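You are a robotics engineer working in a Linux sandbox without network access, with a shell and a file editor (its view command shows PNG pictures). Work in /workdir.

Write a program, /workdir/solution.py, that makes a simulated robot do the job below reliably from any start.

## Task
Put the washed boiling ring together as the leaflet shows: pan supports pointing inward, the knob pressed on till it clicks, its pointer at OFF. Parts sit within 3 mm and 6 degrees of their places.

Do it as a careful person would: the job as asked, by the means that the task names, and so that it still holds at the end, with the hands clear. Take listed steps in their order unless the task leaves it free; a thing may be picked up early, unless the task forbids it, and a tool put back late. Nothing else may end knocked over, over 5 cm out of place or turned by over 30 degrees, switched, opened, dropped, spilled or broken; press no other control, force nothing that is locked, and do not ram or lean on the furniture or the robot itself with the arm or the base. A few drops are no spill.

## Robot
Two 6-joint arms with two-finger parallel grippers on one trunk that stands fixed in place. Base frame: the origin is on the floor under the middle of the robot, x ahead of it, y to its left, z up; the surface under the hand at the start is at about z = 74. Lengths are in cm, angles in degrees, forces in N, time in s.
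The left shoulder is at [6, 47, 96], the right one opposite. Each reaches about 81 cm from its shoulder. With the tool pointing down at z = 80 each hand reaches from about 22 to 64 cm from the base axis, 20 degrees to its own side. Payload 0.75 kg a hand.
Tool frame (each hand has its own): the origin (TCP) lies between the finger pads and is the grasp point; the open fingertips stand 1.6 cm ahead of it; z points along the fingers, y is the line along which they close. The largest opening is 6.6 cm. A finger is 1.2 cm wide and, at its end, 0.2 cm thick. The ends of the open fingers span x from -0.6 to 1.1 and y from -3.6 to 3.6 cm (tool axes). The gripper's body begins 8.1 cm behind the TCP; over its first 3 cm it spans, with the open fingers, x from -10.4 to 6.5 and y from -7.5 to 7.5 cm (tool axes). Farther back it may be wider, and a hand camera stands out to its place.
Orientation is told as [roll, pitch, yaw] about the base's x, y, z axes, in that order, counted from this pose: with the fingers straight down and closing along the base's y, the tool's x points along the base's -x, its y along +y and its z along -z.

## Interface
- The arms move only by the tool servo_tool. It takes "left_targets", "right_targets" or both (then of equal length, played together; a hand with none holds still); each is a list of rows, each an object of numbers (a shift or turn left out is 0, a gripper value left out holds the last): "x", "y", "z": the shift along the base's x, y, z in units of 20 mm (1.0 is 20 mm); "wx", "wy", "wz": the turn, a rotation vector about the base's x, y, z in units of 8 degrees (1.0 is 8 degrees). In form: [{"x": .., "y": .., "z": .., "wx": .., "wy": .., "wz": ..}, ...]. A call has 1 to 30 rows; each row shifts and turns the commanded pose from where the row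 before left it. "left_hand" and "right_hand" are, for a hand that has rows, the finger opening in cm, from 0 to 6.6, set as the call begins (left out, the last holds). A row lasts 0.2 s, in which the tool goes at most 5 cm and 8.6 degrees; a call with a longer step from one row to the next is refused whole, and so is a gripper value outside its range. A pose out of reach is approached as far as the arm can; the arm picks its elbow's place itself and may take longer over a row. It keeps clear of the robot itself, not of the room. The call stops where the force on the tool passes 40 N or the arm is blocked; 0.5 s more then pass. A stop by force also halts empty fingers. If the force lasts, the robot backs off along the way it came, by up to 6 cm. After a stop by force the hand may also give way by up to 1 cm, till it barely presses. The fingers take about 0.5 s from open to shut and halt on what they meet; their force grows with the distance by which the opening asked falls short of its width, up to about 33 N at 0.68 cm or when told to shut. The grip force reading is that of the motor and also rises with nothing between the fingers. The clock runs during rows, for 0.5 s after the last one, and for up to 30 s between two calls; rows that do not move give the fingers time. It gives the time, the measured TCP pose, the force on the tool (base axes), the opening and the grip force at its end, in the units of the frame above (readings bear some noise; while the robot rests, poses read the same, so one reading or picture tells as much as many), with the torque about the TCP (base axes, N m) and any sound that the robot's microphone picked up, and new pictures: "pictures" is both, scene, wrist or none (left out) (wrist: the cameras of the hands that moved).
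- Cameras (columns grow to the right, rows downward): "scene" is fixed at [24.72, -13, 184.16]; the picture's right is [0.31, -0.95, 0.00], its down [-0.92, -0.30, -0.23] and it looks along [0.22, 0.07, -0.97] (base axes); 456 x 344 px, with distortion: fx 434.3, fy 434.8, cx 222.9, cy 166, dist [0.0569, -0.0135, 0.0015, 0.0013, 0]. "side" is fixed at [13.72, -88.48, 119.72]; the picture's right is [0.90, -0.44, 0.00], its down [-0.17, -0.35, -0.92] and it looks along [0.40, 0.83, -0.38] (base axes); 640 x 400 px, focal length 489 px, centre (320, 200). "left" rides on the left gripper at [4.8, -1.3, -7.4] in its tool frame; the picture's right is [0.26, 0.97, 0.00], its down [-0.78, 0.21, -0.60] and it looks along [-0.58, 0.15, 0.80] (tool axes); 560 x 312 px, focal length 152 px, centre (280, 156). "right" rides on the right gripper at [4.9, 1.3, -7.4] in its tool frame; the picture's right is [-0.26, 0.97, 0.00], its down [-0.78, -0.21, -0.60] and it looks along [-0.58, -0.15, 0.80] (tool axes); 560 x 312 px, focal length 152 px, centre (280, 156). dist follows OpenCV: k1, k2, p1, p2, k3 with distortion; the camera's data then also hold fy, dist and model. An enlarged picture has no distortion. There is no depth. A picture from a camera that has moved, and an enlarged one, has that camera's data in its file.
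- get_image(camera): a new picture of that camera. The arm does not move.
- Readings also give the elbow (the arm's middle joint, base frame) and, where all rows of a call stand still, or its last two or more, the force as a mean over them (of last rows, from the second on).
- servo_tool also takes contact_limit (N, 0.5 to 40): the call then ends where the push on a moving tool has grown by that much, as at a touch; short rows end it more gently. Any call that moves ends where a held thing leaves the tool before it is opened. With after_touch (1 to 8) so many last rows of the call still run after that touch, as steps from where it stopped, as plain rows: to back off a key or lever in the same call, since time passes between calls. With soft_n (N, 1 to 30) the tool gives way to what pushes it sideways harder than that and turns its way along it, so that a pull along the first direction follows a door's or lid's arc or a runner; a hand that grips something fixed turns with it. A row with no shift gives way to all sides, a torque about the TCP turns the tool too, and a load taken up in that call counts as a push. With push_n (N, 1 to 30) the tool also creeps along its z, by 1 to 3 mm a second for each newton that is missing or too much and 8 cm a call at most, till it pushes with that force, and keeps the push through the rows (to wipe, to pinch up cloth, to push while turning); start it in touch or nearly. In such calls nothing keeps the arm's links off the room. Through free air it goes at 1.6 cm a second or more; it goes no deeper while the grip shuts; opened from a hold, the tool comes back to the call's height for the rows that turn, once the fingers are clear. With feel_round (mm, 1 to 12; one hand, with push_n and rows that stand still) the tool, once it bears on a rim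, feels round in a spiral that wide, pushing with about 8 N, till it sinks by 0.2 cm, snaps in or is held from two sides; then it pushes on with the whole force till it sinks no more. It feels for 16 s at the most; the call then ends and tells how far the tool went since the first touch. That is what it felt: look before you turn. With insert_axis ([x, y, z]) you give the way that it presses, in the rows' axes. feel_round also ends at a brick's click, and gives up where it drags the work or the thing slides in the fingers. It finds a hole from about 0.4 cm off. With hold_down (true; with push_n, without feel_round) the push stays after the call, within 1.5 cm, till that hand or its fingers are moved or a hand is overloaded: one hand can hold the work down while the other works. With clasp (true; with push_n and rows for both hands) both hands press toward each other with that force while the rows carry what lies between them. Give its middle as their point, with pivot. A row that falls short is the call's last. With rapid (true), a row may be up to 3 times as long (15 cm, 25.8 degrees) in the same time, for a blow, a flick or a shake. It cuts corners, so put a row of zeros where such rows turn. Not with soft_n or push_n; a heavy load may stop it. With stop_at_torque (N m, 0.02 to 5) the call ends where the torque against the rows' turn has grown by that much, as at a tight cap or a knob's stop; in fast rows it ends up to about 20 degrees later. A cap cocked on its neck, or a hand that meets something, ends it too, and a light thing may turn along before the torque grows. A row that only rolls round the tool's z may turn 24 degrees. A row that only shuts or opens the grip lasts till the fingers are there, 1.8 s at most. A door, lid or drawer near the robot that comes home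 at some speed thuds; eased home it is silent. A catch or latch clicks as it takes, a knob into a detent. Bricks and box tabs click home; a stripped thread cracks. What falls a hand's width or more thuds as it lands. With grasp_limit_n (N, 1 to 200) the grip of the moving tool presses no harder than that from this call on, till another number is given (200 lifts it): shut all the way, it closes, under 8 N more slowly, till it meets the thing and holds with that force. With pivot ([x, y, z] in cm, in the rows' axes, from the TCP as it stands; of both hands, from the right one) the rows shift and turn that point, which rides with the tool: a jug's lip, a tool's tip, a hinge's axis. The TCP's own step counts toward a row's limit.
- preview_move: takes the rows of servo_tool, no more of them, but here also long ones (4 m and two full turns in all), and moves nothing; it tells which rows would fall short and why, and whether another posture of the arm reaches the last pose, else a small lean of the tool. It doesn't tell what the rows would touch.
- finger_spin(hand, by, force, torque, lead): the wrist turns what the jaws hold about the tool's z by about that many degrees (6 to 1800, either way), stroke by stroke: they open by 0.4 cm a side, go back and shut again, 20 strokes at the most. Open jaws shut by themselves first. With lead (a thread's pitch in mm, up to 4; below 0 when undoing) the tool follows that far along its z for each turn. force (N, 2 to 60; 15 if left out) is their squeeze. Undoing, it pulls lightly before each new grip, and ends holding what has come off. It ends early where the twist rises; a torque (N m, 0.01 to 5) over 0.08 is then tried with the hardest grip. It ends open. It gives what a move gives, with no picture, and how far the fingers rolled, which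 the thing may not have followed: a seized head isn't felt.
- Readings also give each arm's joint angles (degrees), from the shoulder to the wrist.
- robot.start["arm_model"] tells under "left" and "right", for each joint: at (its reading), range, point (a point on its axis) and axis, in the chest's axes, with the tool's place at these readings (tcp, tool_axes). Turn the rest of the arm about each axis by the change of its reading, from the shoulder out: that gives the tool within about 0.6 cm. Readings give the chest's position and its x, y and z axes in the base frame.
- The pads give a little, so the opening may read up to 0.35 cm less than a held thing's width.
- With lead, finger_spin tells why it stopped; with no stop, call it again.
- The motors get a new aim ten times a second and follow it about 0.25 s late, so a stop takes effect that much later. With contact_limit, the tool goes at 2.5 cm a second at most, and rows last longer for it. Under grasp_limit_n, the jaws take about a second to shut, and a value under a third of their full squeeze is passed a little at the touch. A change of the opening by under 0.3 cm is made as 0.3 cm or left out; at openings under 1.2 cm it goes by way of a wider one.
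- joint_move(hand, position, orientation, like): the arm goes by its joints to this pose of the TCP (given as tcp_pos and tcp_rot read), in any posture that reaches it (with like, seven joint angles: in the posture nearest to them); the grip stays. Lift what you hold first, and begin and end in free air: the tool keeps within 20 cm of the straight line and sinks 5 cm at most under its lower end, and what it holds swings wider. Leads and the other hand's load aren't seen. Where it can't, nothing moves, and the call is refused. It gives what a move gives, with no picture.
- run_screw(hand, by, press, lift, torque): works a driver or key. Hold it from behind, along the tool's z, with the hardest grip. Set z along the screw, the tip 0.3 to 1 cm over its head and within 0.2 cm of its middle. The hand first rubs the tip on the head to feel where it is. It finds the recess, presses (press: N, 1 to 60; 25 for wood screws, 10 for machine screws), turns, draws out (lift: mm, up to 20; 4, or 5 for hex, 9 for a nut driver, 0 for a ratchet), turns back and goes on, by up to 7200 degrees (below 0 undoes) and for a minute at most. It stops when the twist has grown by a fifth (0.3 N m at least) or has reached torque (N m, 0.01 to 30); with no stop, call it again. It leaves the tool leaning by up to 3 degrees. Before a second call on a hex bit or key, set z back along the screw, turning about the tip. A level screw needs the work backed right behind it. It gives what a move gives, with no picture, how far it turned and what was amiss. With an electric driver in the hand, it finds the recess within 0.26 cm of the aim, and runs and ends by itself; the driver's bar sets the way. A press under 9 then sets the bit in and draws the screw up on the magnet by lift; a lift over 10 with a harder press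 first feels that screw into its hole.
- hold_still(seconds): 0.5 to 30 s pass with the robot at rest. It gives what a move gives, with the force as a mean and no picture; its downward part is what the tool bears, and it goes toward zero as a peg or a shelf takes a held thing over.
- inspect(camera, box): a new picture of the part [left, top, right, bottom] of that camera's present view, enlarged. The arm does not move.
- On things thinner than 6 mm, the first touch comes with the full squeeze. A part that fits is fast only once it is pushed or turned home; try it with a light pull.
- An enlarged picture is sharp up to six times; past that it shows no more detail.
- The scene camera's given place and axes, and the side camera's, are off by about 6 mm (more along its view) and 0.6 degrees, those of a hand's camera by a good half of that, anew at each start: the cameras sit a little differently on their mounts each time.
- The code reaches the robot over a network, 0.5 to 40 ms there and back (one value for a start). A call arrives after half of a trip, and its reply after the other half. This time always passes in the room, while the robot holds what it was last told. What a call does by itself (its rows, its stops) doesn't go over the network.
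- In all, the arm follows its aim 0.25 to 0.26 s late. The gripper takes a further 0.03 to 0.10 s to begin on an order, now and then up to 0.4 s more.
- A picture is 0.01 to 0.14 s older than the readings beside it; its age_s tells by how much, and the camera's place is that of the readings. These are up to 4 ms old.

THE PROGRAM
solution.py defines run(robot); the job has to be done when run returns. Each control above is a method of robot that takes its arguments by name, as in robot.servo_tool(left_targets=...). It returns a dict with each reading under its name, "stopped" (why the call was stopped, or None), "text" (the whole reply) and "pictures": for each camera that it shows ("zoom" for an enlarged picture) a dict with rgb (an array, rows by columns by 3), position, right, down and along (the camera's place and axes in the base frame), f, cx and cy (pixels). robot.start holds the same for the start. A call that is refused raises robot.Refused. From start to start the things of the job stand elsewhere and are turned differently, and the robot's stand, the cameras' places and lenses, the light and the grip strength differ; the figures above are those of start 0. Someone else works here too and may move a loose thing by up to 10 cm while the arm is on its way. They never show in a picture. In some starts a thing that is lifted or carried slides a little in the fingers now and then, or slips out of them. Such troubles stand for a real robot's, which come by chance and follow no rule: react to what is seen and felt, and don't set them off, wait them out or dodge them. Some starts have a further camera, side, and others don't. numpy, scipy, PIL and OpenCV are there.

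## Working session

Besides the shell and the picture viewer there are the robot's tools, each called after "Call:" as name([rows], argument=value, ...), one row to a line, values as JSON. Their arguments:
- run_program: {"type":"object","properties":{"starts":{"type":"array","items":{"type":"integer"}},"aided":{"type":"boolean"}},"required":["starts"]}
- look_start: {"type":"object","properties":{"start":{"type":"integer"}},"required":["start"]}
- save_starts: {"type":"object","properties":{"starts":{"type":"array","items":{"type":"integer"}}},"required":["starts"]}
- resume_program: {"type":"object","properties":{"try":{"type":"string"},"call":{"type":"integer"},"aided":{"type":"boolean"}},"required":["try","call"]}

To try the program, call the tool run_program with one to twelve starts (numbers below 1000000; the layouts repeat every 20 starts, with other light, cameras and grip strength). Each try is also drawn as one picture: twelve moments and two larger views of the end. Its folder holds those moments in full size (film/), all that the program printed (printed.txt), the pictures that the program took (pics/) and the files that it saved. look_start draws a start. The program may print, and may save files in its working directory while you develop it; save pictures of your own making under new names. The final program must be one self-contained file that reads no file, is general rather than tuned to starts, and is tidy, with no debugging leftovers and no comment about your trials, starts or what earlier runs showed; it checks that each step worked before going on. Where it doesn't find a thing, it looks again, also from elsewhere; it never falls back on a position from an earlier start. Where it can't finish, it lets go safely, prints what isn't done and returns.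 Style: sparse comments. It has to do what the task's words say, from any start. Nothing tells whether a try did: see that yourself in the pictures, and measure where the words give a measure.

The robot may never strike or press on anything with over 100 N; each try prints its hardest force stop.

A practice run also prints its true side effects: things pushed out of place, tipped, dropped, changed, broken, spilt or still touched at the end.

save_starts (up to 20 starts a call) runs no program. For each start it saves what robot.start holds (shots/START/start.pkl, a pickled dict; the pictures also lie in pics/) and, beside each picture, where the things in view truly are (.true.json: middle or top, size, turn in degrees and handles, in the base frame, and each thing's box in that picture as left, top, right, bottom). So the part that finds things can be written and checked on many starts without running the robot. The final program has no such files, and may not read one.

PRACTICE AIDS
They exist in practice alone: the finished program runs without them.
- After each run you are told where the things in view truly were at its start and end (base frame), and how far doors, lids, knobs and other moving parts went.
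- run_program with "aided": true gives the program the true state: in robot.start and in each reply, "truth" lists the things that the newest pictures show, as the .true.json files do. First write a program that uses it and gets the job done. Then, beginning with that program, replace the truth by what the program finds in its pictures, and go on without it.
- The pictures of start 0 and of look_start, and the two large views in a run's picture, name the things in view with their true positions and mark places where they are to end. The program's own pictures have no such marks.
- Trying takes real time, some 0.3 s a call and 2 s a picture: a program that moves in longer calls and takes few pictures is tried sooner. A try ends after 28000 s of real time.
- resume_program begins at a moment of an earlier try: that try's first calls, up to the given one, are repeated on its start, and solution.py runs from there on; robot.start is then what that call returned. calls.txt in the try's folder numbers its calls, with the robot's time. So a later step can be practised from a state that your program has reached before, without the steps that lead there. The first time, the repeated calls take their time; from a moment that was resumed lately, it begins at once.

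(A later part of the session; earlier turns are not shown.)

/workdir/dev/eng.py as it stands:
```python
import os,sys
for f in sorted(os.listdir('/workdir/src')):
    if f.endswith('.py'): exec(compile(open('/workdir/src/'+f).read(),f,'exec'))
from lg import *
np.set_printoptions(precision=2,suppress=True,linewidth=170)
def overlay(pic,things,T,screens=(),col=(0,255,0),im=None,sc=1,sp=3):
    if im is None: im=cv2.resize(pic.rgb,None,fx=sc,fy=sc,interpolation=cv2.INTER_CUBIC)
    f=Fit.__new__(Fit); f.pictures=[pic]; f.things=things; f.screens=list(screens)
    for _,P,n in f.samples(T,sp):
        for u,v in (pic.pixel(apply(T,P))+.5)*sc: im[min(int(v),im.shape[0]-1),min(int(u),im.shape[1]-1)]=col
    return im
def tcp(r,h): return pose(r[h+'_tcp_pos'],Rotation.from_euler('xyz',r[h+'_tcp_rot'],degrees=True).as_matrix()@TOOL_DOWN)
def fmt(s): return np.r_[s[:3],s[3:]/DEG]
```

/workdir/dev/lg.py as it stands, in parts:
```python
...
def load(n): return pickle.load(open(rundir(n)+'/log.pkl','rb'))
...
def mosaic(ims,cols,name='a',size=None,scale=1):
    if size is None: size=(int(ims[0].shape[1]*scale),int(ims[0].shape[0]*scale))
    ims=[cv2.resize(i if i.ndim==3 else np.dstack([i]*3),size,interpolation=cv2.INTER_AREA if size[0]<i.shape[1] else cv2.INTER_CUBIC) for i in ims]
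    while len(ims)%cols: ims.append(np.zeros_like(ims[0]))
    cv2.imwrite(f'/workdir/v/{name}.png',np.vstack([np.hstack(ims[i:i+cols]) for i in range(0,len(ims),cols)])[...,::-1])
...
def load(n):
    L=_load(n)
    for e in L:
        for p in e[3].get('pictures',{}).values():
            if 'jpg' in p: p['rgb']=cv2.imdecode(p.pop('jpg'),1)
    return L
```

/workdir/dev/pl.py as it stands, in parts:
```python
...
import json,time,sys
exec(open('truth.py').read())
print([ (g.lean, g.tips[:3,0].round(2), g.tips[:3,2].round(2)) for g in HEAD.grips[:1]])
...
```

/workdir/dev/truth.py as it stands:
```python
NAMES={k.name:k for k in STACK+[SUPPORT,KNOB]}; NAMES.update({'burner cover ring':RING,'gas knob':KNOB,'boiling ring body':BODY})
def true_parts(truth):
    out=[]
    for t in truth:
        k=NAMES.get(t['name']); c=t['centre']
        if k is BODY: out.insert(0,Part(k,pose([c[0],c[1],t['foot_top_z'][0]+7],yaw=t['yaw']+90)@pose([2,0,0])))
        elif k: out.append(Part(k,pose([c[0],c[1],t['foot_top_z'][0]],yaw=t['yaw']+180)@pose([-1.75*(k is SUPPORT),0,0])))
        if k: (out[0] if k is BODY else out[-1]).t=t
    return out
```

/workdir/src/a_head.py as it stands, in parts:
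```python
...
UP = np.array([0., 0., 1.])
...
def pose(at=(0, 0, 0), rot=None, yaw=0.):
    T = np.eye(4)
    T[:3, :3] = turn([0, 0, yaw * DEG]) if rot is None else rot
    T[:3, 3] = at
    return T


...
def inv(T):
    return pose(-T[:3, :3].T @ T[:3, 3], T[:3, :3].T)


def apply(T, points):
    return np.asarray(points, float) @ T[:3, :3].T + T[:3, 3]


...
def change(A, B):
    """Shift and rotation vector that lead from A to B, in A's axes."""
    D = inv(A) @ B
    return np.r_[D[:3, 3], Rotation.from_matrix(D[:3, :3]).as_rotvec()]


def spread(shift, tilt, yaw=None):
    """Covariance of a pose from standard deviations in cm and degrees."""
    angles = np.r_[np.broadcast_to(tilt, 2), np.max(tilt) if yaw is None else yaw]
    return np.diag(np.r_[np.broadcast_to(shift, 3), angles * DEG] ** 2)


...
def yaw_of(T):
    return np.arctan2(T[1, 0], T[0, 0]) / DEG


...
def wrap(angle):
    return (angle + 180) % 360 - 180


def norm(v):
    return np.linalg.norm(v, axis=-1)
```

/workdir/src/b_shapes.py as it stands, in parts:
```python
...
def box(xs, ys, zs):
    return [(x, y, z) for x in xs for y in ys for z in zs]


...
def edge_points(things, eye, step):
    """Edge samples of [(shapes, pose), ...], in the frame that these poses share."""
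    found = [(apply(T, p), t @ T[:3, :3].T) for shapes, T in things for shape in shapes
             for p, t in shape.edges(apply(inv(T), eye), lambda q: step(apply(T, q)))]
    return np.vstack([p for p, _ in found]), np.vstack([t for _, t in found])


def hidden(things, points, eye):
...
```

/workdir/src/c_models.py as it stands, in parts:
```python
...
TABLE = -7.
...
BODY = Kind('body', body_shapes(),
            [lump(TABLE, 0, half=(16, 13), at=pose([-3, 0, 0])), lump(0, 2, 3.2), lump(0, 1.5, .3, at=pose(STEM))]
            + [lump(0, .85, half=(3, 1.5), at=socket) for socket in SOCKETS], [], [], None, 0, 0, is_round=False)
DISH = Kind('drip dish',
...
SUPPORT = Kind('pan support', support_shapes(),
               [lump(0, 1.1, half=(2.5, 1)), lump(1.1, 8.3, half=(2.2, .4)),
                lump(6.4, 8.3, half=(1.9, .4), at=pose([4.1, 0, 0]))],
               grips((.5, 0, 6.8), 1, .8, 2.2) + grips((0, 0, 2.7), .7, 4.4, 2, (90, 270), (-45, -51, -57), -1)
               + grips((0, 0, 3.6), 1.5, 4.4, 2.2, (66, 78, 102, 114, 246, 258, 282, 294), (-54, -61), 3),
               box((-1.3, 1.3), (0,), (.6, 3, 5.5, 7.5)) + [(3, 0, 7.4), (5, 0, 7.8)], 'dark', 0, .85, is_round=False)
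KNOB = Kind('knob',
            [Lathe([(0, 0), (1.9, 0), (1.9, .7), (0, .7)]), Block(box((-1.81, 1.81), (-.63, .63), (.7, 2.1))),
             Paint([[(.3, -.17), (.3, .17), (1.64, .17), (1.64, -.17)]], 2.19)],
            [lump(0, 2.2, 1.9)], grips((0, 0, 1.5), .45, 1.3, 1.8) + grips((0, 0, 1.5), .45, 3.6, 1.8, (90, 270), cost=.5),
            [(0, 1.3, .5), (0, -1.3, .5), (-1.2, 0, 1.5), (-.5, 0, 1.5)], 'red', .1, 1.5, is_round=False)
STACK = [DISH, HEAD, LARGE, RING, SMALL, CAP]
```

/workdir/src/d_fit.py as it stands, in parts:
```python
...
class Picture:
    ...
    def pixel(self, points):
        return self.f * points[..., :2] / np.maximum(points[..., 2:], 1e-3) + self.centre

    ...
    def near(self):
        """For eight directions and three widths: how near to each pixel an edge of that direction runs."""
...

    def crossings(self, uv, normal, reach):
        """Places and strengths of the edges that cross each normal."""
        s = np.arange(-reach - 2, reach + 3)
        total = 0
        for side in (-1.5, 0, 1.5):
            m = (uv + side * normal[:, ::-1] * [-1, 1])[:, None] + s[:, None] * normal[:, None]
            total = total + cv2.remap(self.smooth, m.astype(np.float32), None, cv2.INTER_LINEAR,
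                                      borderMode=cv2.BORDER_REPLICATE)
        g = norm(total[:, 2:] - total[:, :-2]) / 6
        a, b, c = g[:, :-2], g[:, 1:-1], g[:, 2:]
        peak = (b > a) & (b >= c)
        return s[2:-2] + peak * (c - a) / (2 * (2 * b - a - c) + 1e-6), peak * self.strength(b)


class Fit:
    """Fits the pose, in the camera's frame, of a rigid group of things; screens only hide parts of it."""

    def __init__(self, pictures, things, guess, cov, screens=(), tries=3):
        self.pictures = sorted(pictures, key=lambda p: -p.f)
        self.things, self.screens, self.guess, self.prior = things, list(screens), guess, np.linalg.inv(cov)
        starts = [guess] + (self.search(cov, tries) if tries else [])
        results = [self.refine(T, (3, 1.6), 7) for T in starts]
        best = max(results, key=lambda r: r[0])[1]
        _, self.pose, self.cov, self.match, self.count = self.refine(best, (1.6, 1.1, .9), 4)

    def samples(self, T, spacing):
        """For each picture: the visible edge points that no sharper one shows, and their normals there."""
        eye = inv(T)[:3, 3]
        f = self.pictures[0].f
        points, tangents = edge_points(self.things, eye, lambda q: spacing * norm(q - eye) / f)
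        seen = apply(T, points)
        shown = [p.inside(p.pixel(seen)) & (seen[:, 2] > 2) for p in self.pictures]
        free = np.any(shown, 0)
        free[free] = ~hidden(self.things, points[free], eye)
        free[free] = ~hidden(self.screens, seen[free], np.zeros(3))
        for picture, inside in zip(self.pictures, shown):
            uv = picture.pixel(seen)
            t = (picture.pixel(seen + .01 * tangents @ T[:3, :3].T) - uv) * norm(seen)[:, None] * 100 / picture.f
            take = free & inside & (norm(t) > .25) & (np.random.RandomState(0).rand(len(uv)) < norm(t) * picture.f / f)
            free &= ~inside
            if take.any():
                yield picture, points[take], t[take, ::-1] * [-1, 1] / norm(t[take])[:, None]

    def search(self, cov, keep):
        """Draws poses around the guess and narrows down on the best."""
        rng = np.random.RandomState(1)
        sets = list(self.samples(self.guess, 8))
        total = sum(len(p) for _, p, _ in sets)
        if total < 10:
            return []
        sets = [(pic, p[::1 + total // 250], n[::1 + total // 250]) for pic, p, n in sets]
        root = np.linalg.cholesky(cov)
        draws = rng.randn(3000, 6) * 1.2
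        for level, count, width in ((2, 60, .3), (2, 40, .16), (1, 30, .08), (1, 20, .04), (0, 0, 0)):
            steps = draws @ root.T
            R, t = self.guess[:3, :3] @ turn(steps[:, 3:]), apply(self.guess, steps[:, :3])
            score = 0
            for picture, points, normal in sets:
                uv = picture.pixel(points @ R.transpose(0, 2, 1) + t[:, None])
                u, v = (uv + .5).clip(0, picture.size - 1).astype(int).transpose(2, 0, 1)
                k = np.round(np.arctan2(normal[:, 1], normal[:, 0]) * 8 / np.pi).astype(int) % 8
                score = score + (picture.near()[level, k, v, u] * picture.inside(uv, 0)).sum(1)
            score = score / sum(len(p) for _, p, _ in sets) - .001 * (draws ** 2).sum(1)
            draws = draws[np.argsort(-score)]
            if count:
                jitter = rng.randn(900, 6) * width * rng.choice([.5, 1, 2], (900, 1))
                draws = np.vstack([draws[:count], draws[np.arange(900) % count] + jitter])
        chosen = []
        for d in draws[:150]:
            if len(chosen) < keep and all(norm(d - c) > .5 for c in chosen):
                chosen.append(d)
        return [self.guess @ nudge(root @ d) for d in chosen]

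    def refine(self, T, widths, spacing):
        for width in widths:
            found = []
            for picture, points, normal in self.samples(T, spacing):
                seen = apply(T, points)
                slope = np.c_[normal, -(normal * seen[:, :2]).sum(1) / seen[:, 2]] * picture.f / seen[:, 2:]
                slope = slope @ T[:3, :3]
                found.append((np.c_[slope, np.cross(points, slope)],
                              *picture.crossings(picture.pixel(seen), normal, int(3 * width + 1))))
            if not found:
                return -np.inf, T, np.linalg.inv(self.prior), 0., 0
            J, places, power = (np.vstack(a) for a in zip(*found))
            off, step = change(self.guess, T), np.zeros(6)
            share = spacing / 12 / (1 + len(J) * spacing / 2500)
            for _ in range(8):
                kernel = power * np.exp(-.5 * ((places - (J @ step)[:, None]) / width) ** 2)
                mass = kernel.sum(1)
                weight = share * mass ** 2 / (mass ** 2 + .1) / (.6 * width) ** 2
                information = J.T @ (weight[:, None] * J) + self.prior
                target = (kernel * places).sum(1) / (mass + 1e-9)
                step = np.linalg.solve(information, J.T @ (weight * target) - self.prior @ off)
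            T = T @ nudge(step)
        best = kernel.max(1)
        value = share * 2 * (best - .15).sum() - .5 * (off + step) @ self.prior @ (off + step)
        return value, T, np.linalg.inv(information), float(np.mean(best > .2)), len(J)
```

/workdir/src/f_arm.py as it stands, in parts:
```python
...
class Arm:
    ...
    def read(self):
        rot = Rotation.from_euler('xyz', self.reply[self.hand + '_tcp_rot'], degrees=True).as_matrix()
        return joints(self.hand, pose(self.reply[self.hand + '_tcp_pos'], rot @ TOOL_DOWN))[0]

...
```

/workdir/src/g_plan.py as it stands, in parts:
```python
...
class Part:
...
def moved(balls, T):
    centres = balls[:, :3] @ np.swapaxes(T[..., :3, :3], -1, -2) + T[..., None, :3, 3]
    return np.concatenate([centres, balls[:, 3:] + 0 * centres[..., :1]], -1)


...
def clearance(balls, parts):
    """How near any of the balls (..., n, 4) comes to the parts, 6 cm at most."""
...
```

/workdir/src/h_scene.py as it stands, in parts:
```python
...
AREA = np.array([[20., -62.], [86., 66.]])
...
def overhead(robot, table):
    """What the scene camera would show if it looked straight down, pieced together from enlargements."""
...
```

Call:
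run_program(starts=[0,1,2,3,4,5,6,7,8,9], aided=true)

```text
start 0: the program ran to its end; ended at 12 s after 12 calls; force stops 0; side effects: none; picture: runs/014_start0/film.png
truly, at the start (base frame, cm): boiling ring body middle [44.8, -9.1, 78.5], turned -89.0 degrees; pan support middle [28.4, -41.1, 78.1], turned -100.0 degrees; pan support middle [38.0, -41.7, 78.1], turned -81.0 degrees; pan support middle [47.1, -38.2, 78.1], turned -98.0 degrees; pan support middle [67.6, -39.5, 78.1], turned -84.0 degrees; drip dish middle [37.2, 25.7, 74.9], turned -109.0 degrees; burner head middle [57.1, 15.7, 76.5], turned -91.0 degrees; large flame crown middle [33.5, -29.4, 75.1], turned -89.0 degrees; burner cover ring middle [58.0, -31.0, 74.4], turned -86.0 degrees; small flame crown middle [59.5, 26.3, 75.7], turned -118.0 degrees; burner cap middle [68.3, 26.9, 74.8], turned -84.0 degrees; gas knob middle [47.7, -28.0, 75.1], turned -88.0 degrees
truly, at the end (base frame, cm): boiling ring body middle [44.8, -9.1, 78.5], turned -89.0 degrees; pan support middle [28.4, -41.1, 78.1], turned -100.0 degrees; pan support middle [38.0, -41.7, 78.1], turned -81.0 degrees; pan support middle [47.1, -38.2, 78.1], turned -98.0 degrees; pan support middle [67.6, -39.5, 78.1], turned -84.0 degrees; drip dish middle [37.2, 25.7, 74.9], turned -109.0 degrees; burner head middle [57.1, 15.7, 76.5], turned -91.0 degrees; large flame crown middle [33.5, -29.4, 75.1], turned -89.0 degrees; burner cover ring middle [58.0, -31.0, 74.4], turned -86.0 degrees; small flame crown middle [59.5, 26.3, 75.7], turned -118.0 degrees; burner cap middle [68.3, 26.9, 74.8], turned -84.0 degrees; gas knob middle [47.7, -28.0, 75.1], turned -88.0 degrees
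13

start 1: the program ran to its end; ended at 12 s after 12 calls; force stops 0; side effects: none; picture: runs/014_start1/film.png
truly, at the start (base frame, cm): boiling ring body middle [47.4, 10.6, 78.5], turned -89.0 degrees; pan support middle [33.5, -20.6, 78.1], turned -104.0 degrees; pan support middle [39.9, -20.7, 78.1], turned -80.0 degrees; pan support middle [47.6, -19.4, 78.1], turned -102.0 degrees; pan support middle [65.4, -12.6, 78.1], turned -70.0 degrees; drip dish middle [34.3, 38.8, 74.9], turned 122.0 degrees; burner head middle [54.2, 33.8, 76.5], turned -93.0 degrees; large flame crown middle [35.7, -9.8, 75.1], turned -90.0 degrees; burner cover ring middle [56.5, -10.0, 74.4], turned -90.0 degrees; small flame crown middle [58.1, 45.3, 75.7], turned 67.0 degrees; burner cap middle [68.9, 32.9, 74.8], turned -126.0 degrees; gas knob middle [45.0, -8.8, 75.1], turned -71.0 degrees
truly, at the end (base frame, cm): boiling ring body middle [47.4, 10.6, 78.5], turned -89.0 degrees; pan support middle [33.5, -20.6, 78.1], turned -104.0 degrees; pan support middle [39.9, -20.7, 78.1], turned -80.0 degrees; pan support middle [47.6, -19.4, 78.1], turned -102.0 degrees; pan support middle [65.4, -12.6, 78.1], turned -70.0 degrees; drip dish middle [34.3, 38.8, 74.9], turned 122.0 degrees; burner head middle [54.2, 33.8, 76.5], turned -93.0 degrees; large flame crown middle [35.7, -9.8, 75.1], turned -90.0 degrees; burner cover ring middle [56.5, -10.0, 74.4], turned -90.0 degrees; small flame crown middle [58.1, 45.3, 75.7], turned 67.0 degrees; burner cap middle [68.9, 32.9, 74.8], turned -126.0 degrees; gas knob middle [45.0, -8.8, 75.1], turned -71.0 degrees
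13

start 2: the program ran to its end; ended at 12 s after 12 calls; force stops 0; side effects: none; picture: runs/014_start2/film.png
truly, at the start (base frame, cm): boiling ring body middle [50.1, 1.6, 78.5], turned -93.0 degrees; pan support middle [28.1, -31.9, 78.1], turned -96.0 degrees; pan support middle [37.6, -31.3, 78.1], turned -86.0 degrees; pan support middle [46.4, -31.7, 78.1], turned -114.0 degrees; pan support middle [63.9, -31.0, 78.1], turned -116.0 degrees; drip dish middle [33.9, 26.8, 74.9], turned -170.0 degrees; burner head middle [63.6, 24.0, 76.5], turned -177.0 degrees; large flame crown middle [35.4, -20.1, 75.1], turned -89.0 degrees; burner cover ring middle [56.5, -20.0, 74.4], turned -90.0 degrees; small flame crown middle [53.9, 35.1, 75.7], turned -153.0 degrees; burner cap middle [67.8, 35.6, 74.8], turned 140.0 degrees; gas knob middle [44.5, -17.1, 75.1], turned -90.0 degrees
truly, at the end (base frame, cm): boiling ring body middle [50.1, 1.6, 78.5], turned -93.0 degrees; pan support middle [28.1, -31.9, 78.1], turned -96.0 degrees; pan support middle [37.6, -31.3, 78.1], turned -86.0 degrees; pan support middle [46.4, -31.7, 78.1], turned -114.0 degrees; pan support middle [63.9, -31.0, 78.1], turned -116.0 degrees; drip dish middle [33.9, 26.8, 74.9], turned -170.0 degrees; burner head middle [63.6, 24.0, 76.5], turned -177.0 degrees; large flame crown middle [35.4, -20.1, 75.1], turned -89.0 degrees; burner cover ring middle [56.5, -20.0, 74.4], turned -90.0 degrees; small flame crown middle [53.9, 35.1, 75.7], turned -153.0 degrees; burner cap middle [67.8, 35.6, 74.8], turned 140.0 degrees; gas knob middle [44.5, -17.1, 75.1], turned -90.0 degrees
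13

start 3: the program ran to its end; ended at 12 s after 12 calls; force stops 0; side effects: none; picture: runs/014_start3/film.png
truly, at the start (base frame, cm): boiling ring body middle [50.4, 2.3, 78.5], turned -88.0 degrees; pan support middle [33.1, -31.4, 78.1], turned -100.0 degrees; pan support middle [38.8, -31.6, 78.1], turned -93.0 degrees; pan support middle [51.2, -31.7, 78.1], turned -84.0 degrees; pan support middle [68.7, -28.2, 78.1], turned -56.0 degrees; drip dish middle [35.4, 37.7, 74.9], turned 18.0 degrees; burner head middle [54.2, 24.5, 76.5], turned -87.0 degrees; large flame crown middle [35.9, -18.3, 75.1], turned 1.0 degrees; burner cover ring middle [57.8, -18.6, 74.4], turned -86.0 degrees; small flame crown middle [54.6, 35.7, 75.7], turned 149.0 degrees; burner cap middle [65.6, 30.4, 74.8], turned -110.0 degrees; gas knob middle [46.9, -15.3, 75.1], turned -76.0 degrees
truly, at the end (base frame, cm): boiling ring body middle [50.4, 2.3, 78.5], turned -88.0 degrees; pan support middle [33.1, -31.4, 78.1], turned -100.0 degrees; pan support middle [38.8, -31.6, 78.1], turned -93.0 degrees; pan support middle [51.2, -31.7, 78.1], turned -84.0 degrees; pan support middle [68.7, -28.2, 78.1], turned -56.0 degrees; drip dish middle [35.4, 37.7, 74.9], turned 18.0 degrees; burner head middle [54.2, 24.5, 76.5], turned -87.0 degrees; large flame crown middle [35.9, -18.3, 75.1], turned 1.0 degrees; burner cover ring middle [57.8, -18.6, 74.4], turned -86.0 degrees; small flame crown middle [54.6, 35.7, 75.7], turned 149.0 degrees; burner cap middle [65.6, 30.4, 74.8], turned -110.0 degrees; gas knob middle [46.9, -15.3, 75.1], turned -76.0 degrees
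13

start 4: the program ran to its end; ended at 11 s after 15 calls; force stops 0; side effects: none; picture: runs/014_start4/film.png
truly, at the start (base frame, cm): boiling ring body middle [47.2, 2.6, 78.5], turned -92.0 degrees; pan support middle [30.8, -32.3, 78.1], turned -102.0 degrees; pan support middle [39.8, -31.7, 78.1], turned -72.0 degrees; pan support middle [46.4, -30.4, 78.1], turned -105.0 degrees; pan support middle [54.1, -32.6, 78.1], turned -89.0 degrees; drip dish middle [37.6, 27.4, 74.9], turned 99.0 degrees; burner head middle [58.9, 23.4, 76.5], turned 2.0 degrees; large flame crown middle [34.6, -20.2, 75.1], turned -85.0 degrees; burner cover ring middle [58.4, -20.0, 74.4], turned -76.0 degrees; small flame crown middle [69.0, 36.1, 75.7], turned 133.0 degrees; burner cap middle [54.5, 34.3, 74.8], turned -48.0 degrees; gas knob middle [44.2, -16.5, 75.1], turned -107.0 degrees
truly, at the end (base frame, cm): boiling ring body middle [47.2, 2.6, 78.5], turned -92.0 degrees; pan support middle [30.8, -32.3, 78.1], turned -102.0 degrees; pan support middle [39.8, -31.7, 78.1], turned -72.0 degrees; pan support middle [46.4, -30.4, 78.1], turned -105.0 degrees; pan support middle [54.1, -32.6, 78.1], turned -89.0 degrees; drip dish middle [37.6, 27.4, 74.9], turned 99.0 degrees; burner head middle [58.9, 23.4, 76.5], turned 2.0 degrees; large flame crown middle [34.6, -20.2, 75.1], turned -85.0 degrees; burner cover ring middle [58.4, -20.0, 74.4], turned -76.0 degrees; small flame crown middle [69.0, 36.1, 75.7], turned 133.0 degrees; burner cap middle [54.5, 34.3, 74.8], turned -48.0 degrees; gas knob middle [44.2, -16.5, 75.1], turned -107.0 degrees
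16

start 5: the program ran to its end; ended at 12 s after 12 calls; force stops 0; side effects: none; picture: runs/014_start5/film.png
truly, at the start (base frame, cm): boiling ring body middle [49.9, 1.1, 78.5], turned -91.0 degrees; pan support middle [29.2, -31.8, 78.1], turned -77.0 degrees; pan support middle [43.7, -30.0, 78.1], turned -91.0 degrees; pan support middle [49.1, -31.7, 78.1], turned -90.0 degrees; pan support middle [66.5, -25.2, 78.1], turned -117.0 degrees; drip dish middle [36.9, 29.8, 74.9], turned 3.0 degrees; burner head middle [54.7, 22.1, 76.5], turned -92.0 degrees; large flame crown middle [34.1, -19.8, 75.1], turned -86.0 degrees; burner cover ring middle [55.4, -20.0, 74.4], turned -93.0 degrees; small flame crown middle [64.8, 20.7, 75.7], turned 100.0 degrees; burner cap middle [57.3, 39.4, 74.8], turned 85.0 degrees; gas knob middle [44.2, -19.7, 75.1], turned -81.0 degrees
truly, at the end (base frame, cm): boiling ring body middle [49.9, 1.1, 78.5], turned -91.0 degrees; pan support middle [29.2, -31.8, 78.1], turned -77.0 degrees; pan support middle [43.7, -30.0, 78.1], turned -91.0 degrees; pan support middle [49.1, -31.7, 78.1], turned -90.0 degrees; pan support middle [66.5, -25.2, 78.1], turned -117.0 degrees; drip dish middle [36.9, 29.8, 74.9], turned 3.0 degrees; burner head middle [54.7, 22.1, 76.5], turned -92.0 degrees; large flame crown middle [34.1, -19.8, 75.1], turned -86.0 degrees; burner cover ring middle [55.4, -20.0, 74.4], turned -93.0 degrees; small flame crown middle [64.8, 20.7, 75.7], turned 100.0 degrees; burner cap middle [57.3, 39.4, 74.8], turned 85.0 degrees; gas knob middle [44.2, -19.7, 75.1], turned -81.0 degrees
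13

start 6: the program ran to its end; ended at 12 s after 12 calls; force stops 0; side effects: none; picture: runs/014_start6/film.png
truly, at the start (base frame, cm): boiling ring body middle [48.3, 2.1, 78.5], turned -87.0 degrees; pan support middle [28.3, -32.2, 78.1], turned -84.0 degrees; pan support middle [43.0, -30.6, 78.1], turned -76.0 degrees; pan support middle [51.6, -33.0, 78.1], turned -90.0 degrees; pan support middle [66.8, -23.5, 78.1], turned -104.0 degrees; drip dish middle [37.1, 27.3, 74.9], turned -95.0 degrees; burner head middle [58.0, 23.9, 76.5], turned -93.0 degrees; large flame crown middle [33.9, -21.0, 75.1], turned -89.0 degrees; burner cover ring middle [55.3, -19.1, 74.4], turned -87.0 degrees; small flame crown middle [62.4, 38.5, 75.7], turned -124.0 degrees; burner cap middle [68.0, 29.3, 74.8], turned 11.0 degrees; gas knob middle [44.3, -17.4, 75.1], turned -112.0 degrees
truly, at the end (base frame, cm): boiling ring body middle [48.3, 2.1, 78.5], turned -87.0 degrees; pan support middle [28.3, -32.2, 78.1], turned -84.0 degrees; pan support middle [43.0, -30.6, 78.1], turned -76.0 degrees; pan support middle [51.6, -33.0, 78.1], turned -90.0 degrees; pan support middle [66.8, -23.5, 78.1], turned -104.0 degrees; drip dish middle [37.1, 27.3, 74.9], turned -95.0 degrees; burner head middle [58.0, 23.9, 76.5], turned -93.0 degrees; large flame crown middle [33.9, -21.0, 75.1], turned -89.0 degrees; burner cover ring middle [55.3, -19.1, 74.4], turned -87.0 degrees; small flame crown middle [62.4, 38.5, 75.7], turned -124.0 degrees; burner cap middle [68.0, 29.3, 74.8], turned 11.0 degrees; gas knob middle [44.3, -17.4, 75.1], turned -112.0 degrees
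13

start 7: the program ran to its end; ended at 12 s after 12 calls; force stops 0; side effects: none; picture: runs/014_start7/film.png
truly, at the start (base frame, cm): boiling ring body middle [46.5, 11.5, 78.5], turned -90.0 degrees; pan support middle [28.1, -13.5, 78.1], turned -84.0 degrees; pan support middle [36.2, -22.4, 78.1], turned -51.0 degrees; pan support middle [48.2, -22.4, 78.1], turned -108.0 degrees; pan support middle [62.1, -21.0, 78.1], turned -92.0 degrees; drip dish middle [36.1, 48.4, 74.9], turned -138.0 degrees; burner head middle [59.0, 33.0, 76.5], turned -171.0 degrees; large flame crown middle [35.7, -9.8, 75.1], turned -90.0 degrees; burner cover ring middle [56.9, -9.4, 74.4], turned -94.0 degrees; small flame crown middle [54.1, 45.4, 75.7], turned -106.0 degrees; burner cap middle [67.5, 47.5, 74.8], turned 110.0 degrees; gas knob middle [44.5, -5.9, 75.1], turned 177.0 degrees
truly, at the end (base frame, cm): boiling ring body middle [46.5, 11.5, 78.5], turned -90.0 degrees; pan support middle [28.1, -13.5, 78.1], turned -84.0 degrees; pan support middle [36.2, -22.4, 78.1], turned -51.0 degrees; pan support middle [48.2, -22.4, 78.1], turned -108.0 degrees; pan support middle [62.1, -21.0, 78.1], turned -92.0 degrees; drip dish middle [36.1, 48.4, 74.9], turned -138.0 degrees; burner head middle [59.0, 33.0, 76.5], turned -171.0 degrees; large flame crown middle [35.7, -9.8, 75.1], turned -90.0 degrees; burner cover ring middle [56.9, -9.4, 74.4], turned -94.0 degrees; small flame crown middle [54.1, 45.4, 75.7], turned -106.0 degrees; burner cap middle [67.5, 47.5, 74.8], turned 110.0 degrees; gas knob middle [44.5, -5.9, 75.1], turned 177.0 degrees
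13

start 8: the program ran to its end; ended at 12 s after 12 calls; force stops 0; side effects: none; picture: runs/014_start8/film.png
truly, at the start (base frame, cm): boiling ring body middle [44.3, 1.1, 78.5], turned -86.0 degrees; pan support middle [34.5, -32.7, 78.1], turned -83.0 degrees; pan support middle [40.1, -32.3, 78.1], turned -80.0 degrees; pan support middle [51.9, -31.9, 78.1], turned -90.0 degrees; pan support middle [62.5, -31.6, 78.1], turned -75.0 degrees; drip dish middle [40.1, 29.8, 74.9], turned 0.0 degrees; burner head middle [56.9, 26.0, 76.5], turned -113.0 degrees; large flame crown middle [33.6, -20.0, 75.1], turned -88.0 degrees; burner cover ring middle [56.5, -20.0, 74.4], turned -90.0 degrees; small flame crown middle [72.5, 30.0, 75.7], turned -93.0 degrees; burner cap middle [63.0, 39.4, 74.8], turned -29.0 degrees; gas knob middle [45.5, -22.3, 75.1], turned -52.0 degrees
truly, at the end (base frame, cm): boiling ring body middle [44.3, 1.1, 78.5], turned -86.0 degrees; pan support middle [34.5, -32.7, 78.1], turned -83.0 degrees; pan support middle [40.1, -32.3, 78.1], turned -80.0 degrees; pan support middle [51.9, -31.9, 78.1], turned -90.0 degrees; pan support middle [62.5, -31.6, 78.1], turned -75.0 degrees; drip dish middle [40.1, 29.8, 74.9], turned 0.0 degrees; burner head middle [56.9, 26.0, 76.5], turned -113.0 degrees; large flame crown middle [33.6, -20.0, 75.1], turned -88.0 degrees; burner cover ring middle [56.5, -20.0, 74.4], turned -90.0 degrees; small flame crown middle [72.5, 30.0, 75.7], turned -93.0 degrees; burner cap middle [63.0, 39.4, 74.8], turned -29.0 degrees; gas knob middle [45.5, -22.3, 75.1], turned -52.0 degrees
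13

start 9: the program ran to its end; ended at 13 s after 13 calls; force stops 0; side effects: none; picture: runs/014_start9/film.png
truly, at the start (base frame, cm): boiling ring body middle [48.9, 11.4, 78.5], turned -94.0 degrees; pan support middle [33.3, -21.7, 78.1], turned -84.0 degrees; pan support middle [43.7, -21.1, 78.1], turned -80.0 degrees; pan support middle [50.4, -21.4, 78.1], turned -104.0 degrees; pan support middle [65.2, -19.8, 78.1], turned -98.0 degrees; drip dish middle [34.4, 44.1, 74.9], turned 170.0 degrees; burner head middle [53.9, 33.2, 76.5], turned -4.0 degrees; large flame crown middle [35.7, -9.8, 75.1], turned -90.0 degrees; burner cover ring middle [56.5, -10.0, 74.4], turned -90.0 degrees; small flame crown middle [54.3, 45.0, 75.7], turned -150.0 degrees; burner cap middle [68.3, 48.1, 74.8], turned -33.0 degrees; gas knob middle [45.2, -10.9, 75.1], turned -75.0 degrees
truly, at the end (base frame, cm): boiling ring body middle [48.9, 11.4, 78.5], turned -94.0 degrees; pan support middle [33.3, -21.7, 78.1], turned -84.0 degrees; pan support middle [43.7, -21.1, 78.1], turned -80.0 degrees; pan support middle [50.4, -21.4, 78.1], turned -104.0 degrees; pan support middle [65.2, -19.8, 78.1], turned -98.0 degrees; drip dish middle [34.4, 44.1, 74.9], turned 170.0 degrees; burner head middle [53.9, 33.2, 76.5], turned -4.0 degrees; large flame crown middle [35.7, -9.8, 75.1], turned -90.0 degrees; burner cover ring middle [56.5, -10.0, 74.4], turned -90.0 degrees; small flame crown middle [54.3, 45.0, 75.7], turned -150.0 degrees; burner cap middle [68.3, 48.1, 74.8], turned -33.0 degrees; gas knob middle [45.2, -10.9, 75.1], turned -75.0 degrees
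14
```

```bash
cd /workdir/dev; python - <<'E'
from lg import *
mosaic([cv2.imread(f'/workdir/runs/014_start{s}/over.png')[...,::-1] for s in (0,1,2,4,7,8)],2,'a',scale=.7)
E
```

```text
(no output)
```

View /workdir/v/a.png

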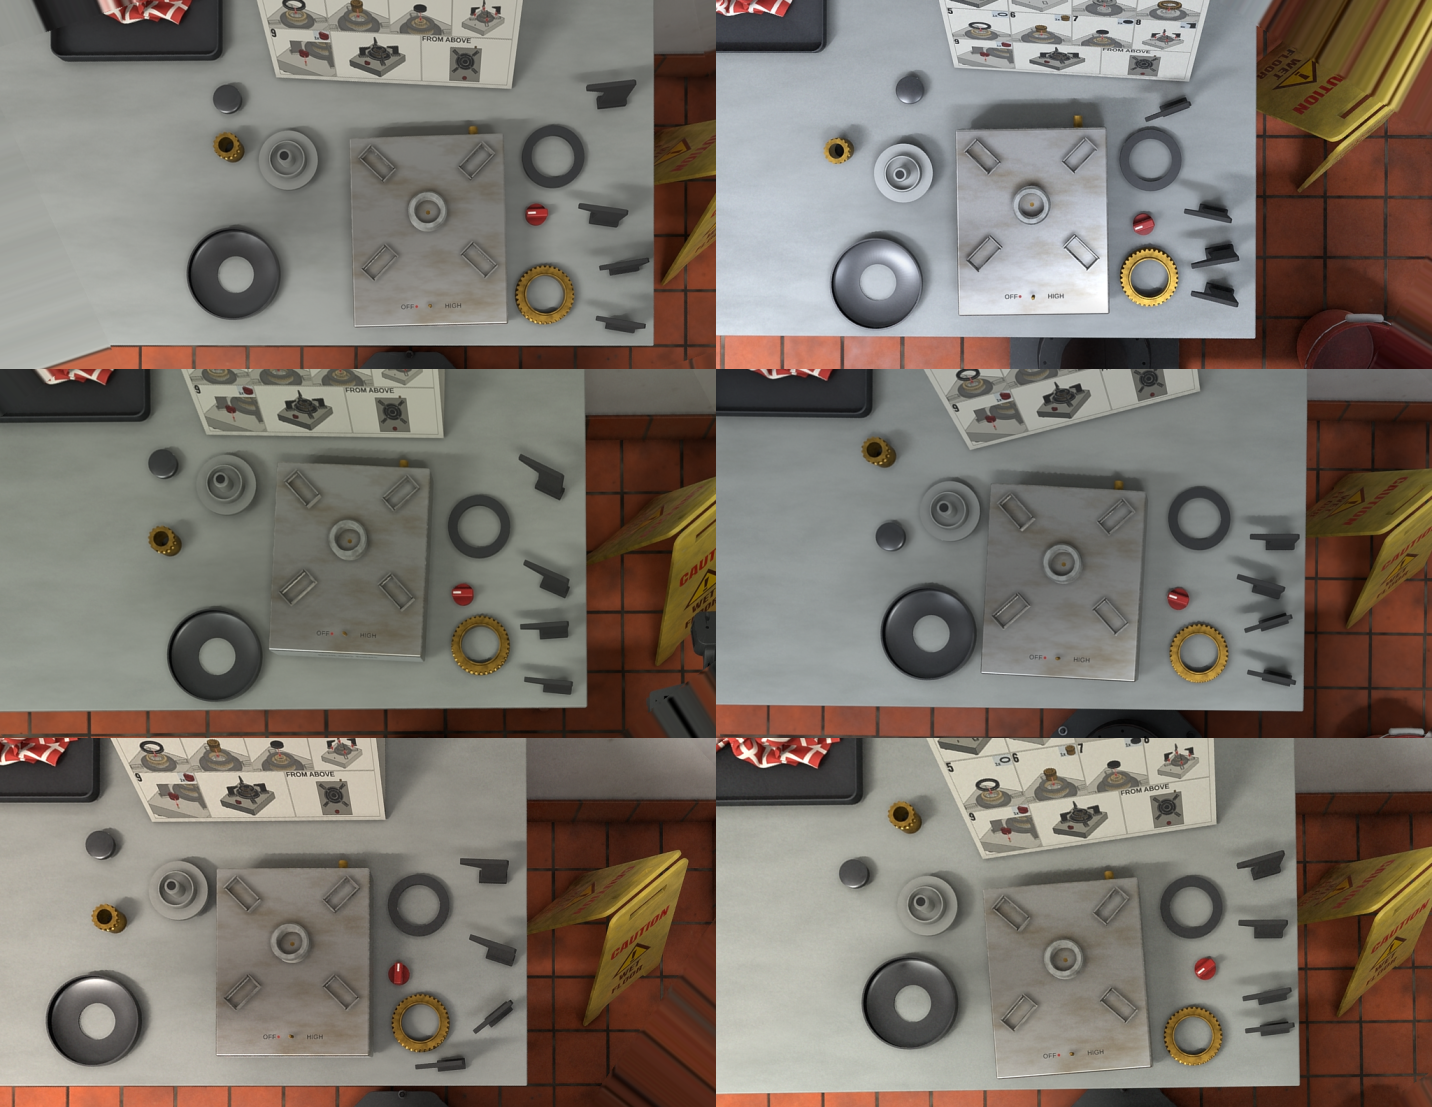

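```bash
cd /workdir; python - <<'E'
s=open('/workdir/src/d_fit.py').read()
a=s.index('    def samples(self, T, spacing):'); b=s.index('    def search(self')
s=s[:a]+s[b:]
s=s.replace('''class Fit:
''','''def samples(pictures, things, T, screens, spacing):
    """For each picture, sharpest first: the visible edge points that no sharper one shows, and their normals."""
    eye, f = inv(T)[:3, 3], pictures[0].f
    points, tangents = edge_points(things, eye, lambda q: spacing * norm(q - eye) / f)
    seen = apply(T, points)
    shown = [p.inside(p.pixel(seen)) & (seen[:, 2] > 2) for p in pictures]
    free = np.any(shown, 0)
    free[free] = ~hidden(things, points[free], eye)
    free[free] = ~hidden(screens, seen[free], np.zeros(3))
    for picture, inside in zip(pictures, shown):
        uv = picture.pixel(seen)
        t = (picture.pixel(seen + .01 * tangents @ T[:3, :3].T) - uv) * norm(seen)[:, None] * 100 / picture.f
        take = free & inside & (norm(t) > .25) & (np.random.RandomState(0).rand(len(uv)) < norm(t) * picture.f / f)
        free &= ~inside
        if take.any():
            yield picture, points[take], t[take, ::-1] * [-1, 1] / norm(t[take])[:, None]


class Fit:
''')
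s=s.replace("self.samples(self.guess, 8)","samples(self.pictures, self.things, self.guess, self.screens, 8)").replace("self.samples(T, spacing)","samples(self.pictures, self.things, T, self.screens, spacing)")
s=s.replace('''                uv = picture.pixel(points @ R.transpose(0, 2, 1) + t[:, None])
                u, v = (uv + .5).clip(0, picture.size - 1).astype(int).transpose(2, 0, 1)
                k = np.round(np.arctan2(normal[:, 1], normal[:, 0]) * 8 / np.pi).astype(int) % 8
                score = score + (picture.near()[level, k, v, u] * picture.inside(uv, 0)).sum(1)
''','''                score = score + picture.nearness(points @ R.transpose(0, 2, 1) + t[:, None], normal, level).sum(1)
''')
s=s.replace('''    def crossings(self''','''    def read(self, maps, points, *index):
        """The maps' values where these points show, zero outside the picture."""
        uv = self.pixel(points)
        u, v = np.moveaxis((uv + .5).clip(0, self.size - 1).astype(int), -1, 0)
        return maps[(*index, v, u)] * self.inside(uv, 0)

    def nearness(self, points, normals, level):
        way = np.round(np.arctan2(normals[:, 1], normals[:, 0]) * 8 / np.pi).astype(int) % 8
        return self.read(self.near(), points, level, way)

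    def crossings(self''')
open('/workdir/src/d_fit.py','w').write(s)
s=open('/workdir/dev/eng.py').read()
s=s.replace("    f=Fit.__new__(Fit); f.pictures=[pic]; f.things=things; f.screens=list(screens)\n","").replace("f.samples(T,sp)","samples([pic],things,T,list(screens),sp)")
open('/workdir/dev/eng.py','w').write(s)
E
cat >> src/h_scene.py <<'E'


def colour_maps(rgb):
    """How dark, grey, brass or red each pixel is beside the table around it."""
    rgb = cv2.GaussianBlur(rgb.astype(np.float32), (0, 0), 1) + 4
    plain = np.ptp(rgb, axis=2) < .25 * rgb.max(2)
    r, g, b = (rgb / np.median(rgb[plain], 0)).transpose(2, 0, 1)
    local = cv2.medianBlur((g[::8, ::8] * 100).clip(1, 255).astype(np.uint8), 41)
    light = g * 100 / cv2.resize(local, g.shape[::-1])
    warm, red = (((r - b) / r - .25) / .15).clip(0, 1), ((.62 - g / r) / .1).clip(0, 1)
    dark = ((.85 - light) / .2).clip(0, 1)
    return {'dark': dark * (1 - warm), 'grey': (1 - dark) * (1 - warm), 'brass': warm * (1 - red), 'red': warm * red}


class Survey:
    """Finds things in the view from above."""

    def __init__(self, view):
        self.view, self.eye = view, inv(view.camera)
        self.colours = colour_maps(view.rgb)
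        warm = cv2.blur(self.colours['brass'] + self.colours['red'], (15, 15)) > .5
        self.floor = cv2.morphologyEx(warm.astype(np.uint8), cv2.MORPH_OPEN, np.ones((45, 45), np.uint8))

    def tint(self, kind, points):
        return self.view.read(self.colours[kind.colour], points).mean(-1) if kind.colour else 0

    def candidates(self, kind, rests, count, step=.5, level=1):
        """The best places on a grid for a thing that lies in one of these ways."""
        shifts = np.stack(np.meshgrid(np.arange(-8, 8, step), np.arange(-8, 8, step), 0), -1).reshape(-1, 3)
        found = []
        for middle in box(np.arange(AREA[0, 0] + 10, AREA[1, 0] - 5, 16), np.arange(*AREA[:, 1], 16) + 8, (0,)):
            on_table = self.view.read(self.floor, apply(self.eye, shifts + middle + rests[0][2, 3] * UP)) == 0
            for rest in rests if on_table.any() else ():
                T, offset = self.eye @ pose(middle) @ rest, (shifts[on_table] @ self.eye[:3, :3].T)[:, None]
                for _, points, normals in samples([self.view], [(kind.shapes, np.eye(4))], T, [], kind.radius + 2):
                    score = self.view.nearness(apply(T, points) + offset, normals, level).mean(1)
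                    score += .25 * self.tint(kind, apply(T, kind.core) + offset)
                    found += [(score[i], pose(shifts[on_table][i] + middle) @ rest) for i in np.argsort(-score)[:12]]
        chosen = []
        for _, T in sorted(found, key=lambda f: -f[0]):
            if len(chosen) < count and all(norm(change(C, T) * [1, 1, 1, 3, 3, 3]) > 2 for C in chosen):
                chosen.append(T)
        return chosen

    def fit(self, kind, guess, cov, beside=()):
        """A score and the refined place."""
        screens = [(p.kind.shapes, self.eye @ p.pose) for p in beside]
        fit = Fit([self.view], [(kind.shapes, np.eye(4))], self.eye @ guess, cov, screens, tries=0)
        return fit.match + .5 * self.tint(kind, apply(fit.pose, kind.core)), self.view.camera @ fit.pose

    def body(self, table):
        rests = [pose((table - TABLE) * UP, yaw=a) for a in range(-60, 61, 4)]
        return max((self.fit(BODY, T, spread([.7, .7, 1], .6, 3)) for T in self.candidates(BODY, rests, 4, .8, 2)),
                   key=lambda f: f[0])

    def parts(self, wanted, body):
        """Gives the best fitting places to the wanted kinds, no two of them overlapping."""
        found = []
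        for kind in dict.fromkeys(wanted):
            rests = [pose((body.pose[2, 3] + TABLE) * UP, yaw=a) for a in range(0, 360, 360 if kind.is_round else 15)]
            found += [(*self.fit(kind, T, spread([.4, .4, .15], .5, 6), [body]), kind)
                      for T in self.candidates(kind, rests, 3 + 4 * wanted.count(kind))]
        self.found = found
        parts = []
        for score, place, kind in sorted(found, key=lambda f: -f[0]):
            if (score > .8 and [p.kind for p in parts].count(kind) < wanted.count(kind)
                    and clearance(moved(kind.balls, place), parts + [body]) > -.4
                    and all(clearance(moved(p.kind.balls, p.pose), [Part(kind, place)]) > -.4 for p in parts)):
                parts.append(Part(kind, place))
                parts[-1].score = score
        return parts
E
sed -i 's/for socket in SOCKETS\], \[\], \[\], None, 0, 0/for socket in SOCKETS], [], [STEM], None, 0, 0/' src/c_models.py
cat > dev/sv.py <<'E'
from eng import *
import sys,time
exec(open('truth.py').read())
class Replay:
    def __init__(s,L): s.q=[e for e in L if e[1]=='survey']
    def get_image(s,**k): return s.q.pop(0)[3]
    inspect=get_image
for n in sys.argv[1:]:
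    L=load(n); tp=true_parts(L[0][3]['truth']); t0=time.time()
    S=Survey(overhead(Replay(L),74)); sc,B=S.body(74); t1=time.time(); fix=tp[0].pose@inv(B)
    print(n,'body',round(sc,2),fmt(change(tp[0].pose,B)),round(t1-t0,1))
    ps=S.parts(STACK+[SUPPORT]*4+[KNOB],Part(BODY,B)); o=[]
    for t in tp[1:]:
        c=[p for p in ps if p.kind is t.kind and norm((fix@p.pose-t.pose)[:2,3])<3]
        if not c: o.append(t.kind.name+' MISSING'); continue
        d=(fix@c[0].pose-t.pose)[:3,3]; wrong=max([f[0] for f in S.found if f[2] is t.kind and min(norm((fix@f[1]-u.pose)[:2,3]) for u in tp if u.kind is t.kind)>3],default=0)
        o.append(f"{t.kind.name[:3]} {c[0].score:.2f}/{wrong:.2f} {norm(d[:2]):.1f}"+('' if t.kind.is_round else f" {wrap(yaw_of(fix@c[0].pose)-yaw_of(t.pose)):.0f}°"))
    print('   ',' | '.join(o),round(time.time()-t1,1))
E
cd dev; (python sv.py 014_start{0,1,2,3,4} > /tmp/a.txt 2>&1 & python sv.py 014_start{5,6,7,8,9} > /tmp/b.txt 2>&1; wait); cat /tmp/a.txt /tmp/b.txt
```

```text
014_start0 body 0.91 [-0.14 -1.57 -0.87 -0.59 -0.43  0.42] 10.2
    pan support MISSING | pan 1.05/1.02 0.9 -6° | pan 1.32/1.02 0.5 -1° | pan 1.33/1.02 0.6 -0° | dri 1.23/0.74 0.1 | bur 1.41/0.85 0.1 | lar 1.41/0.84 0.4 | cov 1.38/0.86 0.3 | sma 1.43/0.80 0.1 | bur 1.46/1.09 0.3 | kno 1.39/0.00 0.2 -0° 9.0
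014_start1 body 0.95 [ 0.75 -1.48 -1.99 -0.22  0.9  -0.11] 8.8
    pan support MISSING | pan 1.31/1.20 0.4 -0° | pan 1.47/1.20 0.4 -0° | pan 1.48/1.20 0.3 -1° | dri 1.12/0.67 0.0 | bur 1.42/0.92 0.2 | lar 1.36/0.69 0.3 | cov 1.43/0.85 0.3 | sma 1.38/0.87 0.3 | bur 1.29/1.07 0.4 | kno 1.40/0.00 0.3 -3° 8.4
014_start2 body 0.9 [ 0.88  0.5  -0.03 -0.14 -0.34  0.29] 9.4
    pan support MISSING | pan 1.23/1.10 0.3 -0° | pan 1.25/1.10 0.2 0° | pan 1.28/1.10 0.3 -0° | dri 1.30/0.66 0.2 | bur 1.30/0.81 0.2 | lar 1.40/0.74 0.3 | cov 1.30/0.76 0.2 | sma 1.47/0.82 0.1 | bur 1.38/1.11 0.2 | kno 1.37/0.00 0.1 -0° 9.0
014_start3 body 0.89 [ 0.97 -1.48 -0.78 -0.35 -0.4  -0.78] 9.4
    pan support MISSING | pan 1.28/1.00 0.3 1° | pan 1.29/1.00 0.3 0° | pan 1.35/1.00 0.5 0° | dri 1.21/0.73 0.5 | bur 1.30/0.87 0.2 | lar 1.42/0.70 0.3 | cov 1.43/0.84 0.2 | sma 1.47/0.86 0.2 | bur 1.45/1.09 0.1 | kno 1.38/0.00 0.2 -2° 8.8
014_start4 body 0.93 [ 0.89 -0.12 -0.22 -0.4  -0.37 -1.23] 10.2
    pan support MISSING | pan 1.38/1.11 0.3 0° | pan 1.33/1.11 0.3 1° | pan 1.37/1.11 0.3 0° | dri 1.32/0.62 0.5 | bur 1.32/1.45 0.4 | lar 1.38/0.74 0.3 | cov 1.40/0.85 0.2 | sma 1.46/0.79 0.6 | bur 1.43/1.03 0.5 | kno 1.44/0.00 0.1 1° 8.6
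014_start5 body 0.91 [ 0.02 -0.06 -1.72  0.32 -0.44  0.39] 9.5
    pan support MISSING | pan 1.42/0.97 0.4 -1° | pan 1.39/0.97 0.4 0° | pan 1.42/0.97 0.4 -1° | dri 1.27/0.68 0.3 | bur 1.44/0.92 0.2 | lar 1.39/0.80 0.4 | cov 1.44/0.86 0.3 | sma 1.45/0.78 0.2 | bur 1.41/1.07 0.4 | kno 1.45/1.00 0.3 -1° 8.4
014_start6 body 0.92 [-1.22 -0.26 -1.27 -0.16 -0.14 -0.1 ] 9.5
    pan support MISSING | pan 1.34/0.99 0.5 -0° | pan 1.28/0.99 0.4 0° | pan 1.31/0.99 0.3 1° | dri 1.35/0.76 0.3 | bur 1.32/0.99 0.2 | lar 1.38/0.75 0.3 | cov 1.44/0.86 0.2 | sma 1.44/0.81 0.3 | bur 1.45/1.17 0.2 | kno 1.35/1.02 0.3 -0° 8.9
014_start7 body 0.89 [-0.57  0.69 -1.32  0.02  0.87 -0.02] 8.6
    pan support MISSING | pan support MISSING | pan 1.27/1.11 0.2 0° | pan 1.37/1.11 0.1 -0° | dri 1.23/0.79 0.1 | bur 1.24/0.91 0.1 | lar 1.43/0.68 0.1 | cov 1.43/0.86 0.1 | sma 1.43/0.72 0.0 | bur 1.48/1.09 0.1 | kno 1.49/0.77 0.0 1° 7.8
014_start8 body 0.89 [-1.04  0.96 -0.33 -0.08  0.22  0.27] 9.5
    pan support MISSING | pan 1.25/1.12 0.3 1° | pan 1.35/1.12 0.3 -0° | pan 1.36/1.12 0.3 1° | dri 1.31/0.76 0.4 | bur 1.28/0.93 0.4 | lar 1.42/0.70 0.1 | cov 1.40/0.83 0.1 | sma 1.46/0.67 0.5 | bur 1.48/1.04 0.6 | kno 1.44/1.08 0.2 1° 8.8
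014_start9 body 0.9 [ 0.51 -1.47 -1.12 -0.3  -0.51 -0.18] 9.1
    pan support MISSING | pan 1.33/1.10 0.5 1° | pan 1.36/1.10 0.4 -0° | pan 1.38/1.10 0.5 1° | dri 1.21/0.62 0.4 | bur 1.45/0.87 0.2 | lar 1.40/0.81 0.3 | cov 1.39/0.88 0.2 | sma 1.43/0.80 0.3 | bur 1.48/1.07 0.3 | kno 1.48/0.00 0.3 1° 8.2
```

```bash
cd /workdir/dev; cat > q.py <<'E'
import sys; sys.argv=['']
exec(open('sv.py').read())
L=load('014_start1'); tp=true_parts(L[0][3]['truth']); t0=time.time()
v=overhead(Replay(L),74); print(time.time()-t0); S=Survey(v); v.near(); print(time.time()-t0)
rests=[pose(73*UP,yaw=a) for a in range(0,360,15)]
for T in S.candidates(SUPPORT,rests,19): print(T[:3,3],yaw_of(T))
print([p.pose[:3,3] for p in tp[1:5]])
mosaic([(S.floor*255),*[(S.colours[k]*255).astype(np.uint8) for k in ('dark','brass','red')]],2,scale=.5)
E
python q.py
```

```text
1.2143335342407227
1.397505521774292
[ 66.5 -16.   73. ] 105.0
[ 41.5 -24.   73. ] 105.0
[ 48. -23.  73.] 75.0
[ 34. -24.  73.] 75.0
[77.5 50.  73. ] 89.99999999999999
[ 65.5 -12.5  73. ] -59.99999999999998
[77.5 51.  73. ] -90.00000000000001
[77.5 61.  73. ] -90.00000000000001
[77.5 56.  73. ] -90.00000000000001
[77.5 55.  73. ] 89.99999999999999
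[77.5 57.5 73. ] 89.99999999999999
[79.  -3.5 73. ] -120.00000000000001
[ 65.5 -13.   73. ] 119.99999999999999
[75.5  6.  73. ] -90.00000000000001
[75.5  2.5 73. ] 89.99999999999999
[ 48. -23.  73.] -105.0
[63.5 -1.  73. ] 89.99999999999999
[67.5 12.  73. ] -90.00000000000001
[67.5  7.5 73. ] 89.99999999999999
[array([ 33.08, -22.3 ,  74.  ]), array([ 40.2 , -22.42,  74.  ]), array([ 47.24, -21.11,  74.  ]), array([ 66.  , -14.24,  74.  ])]
```

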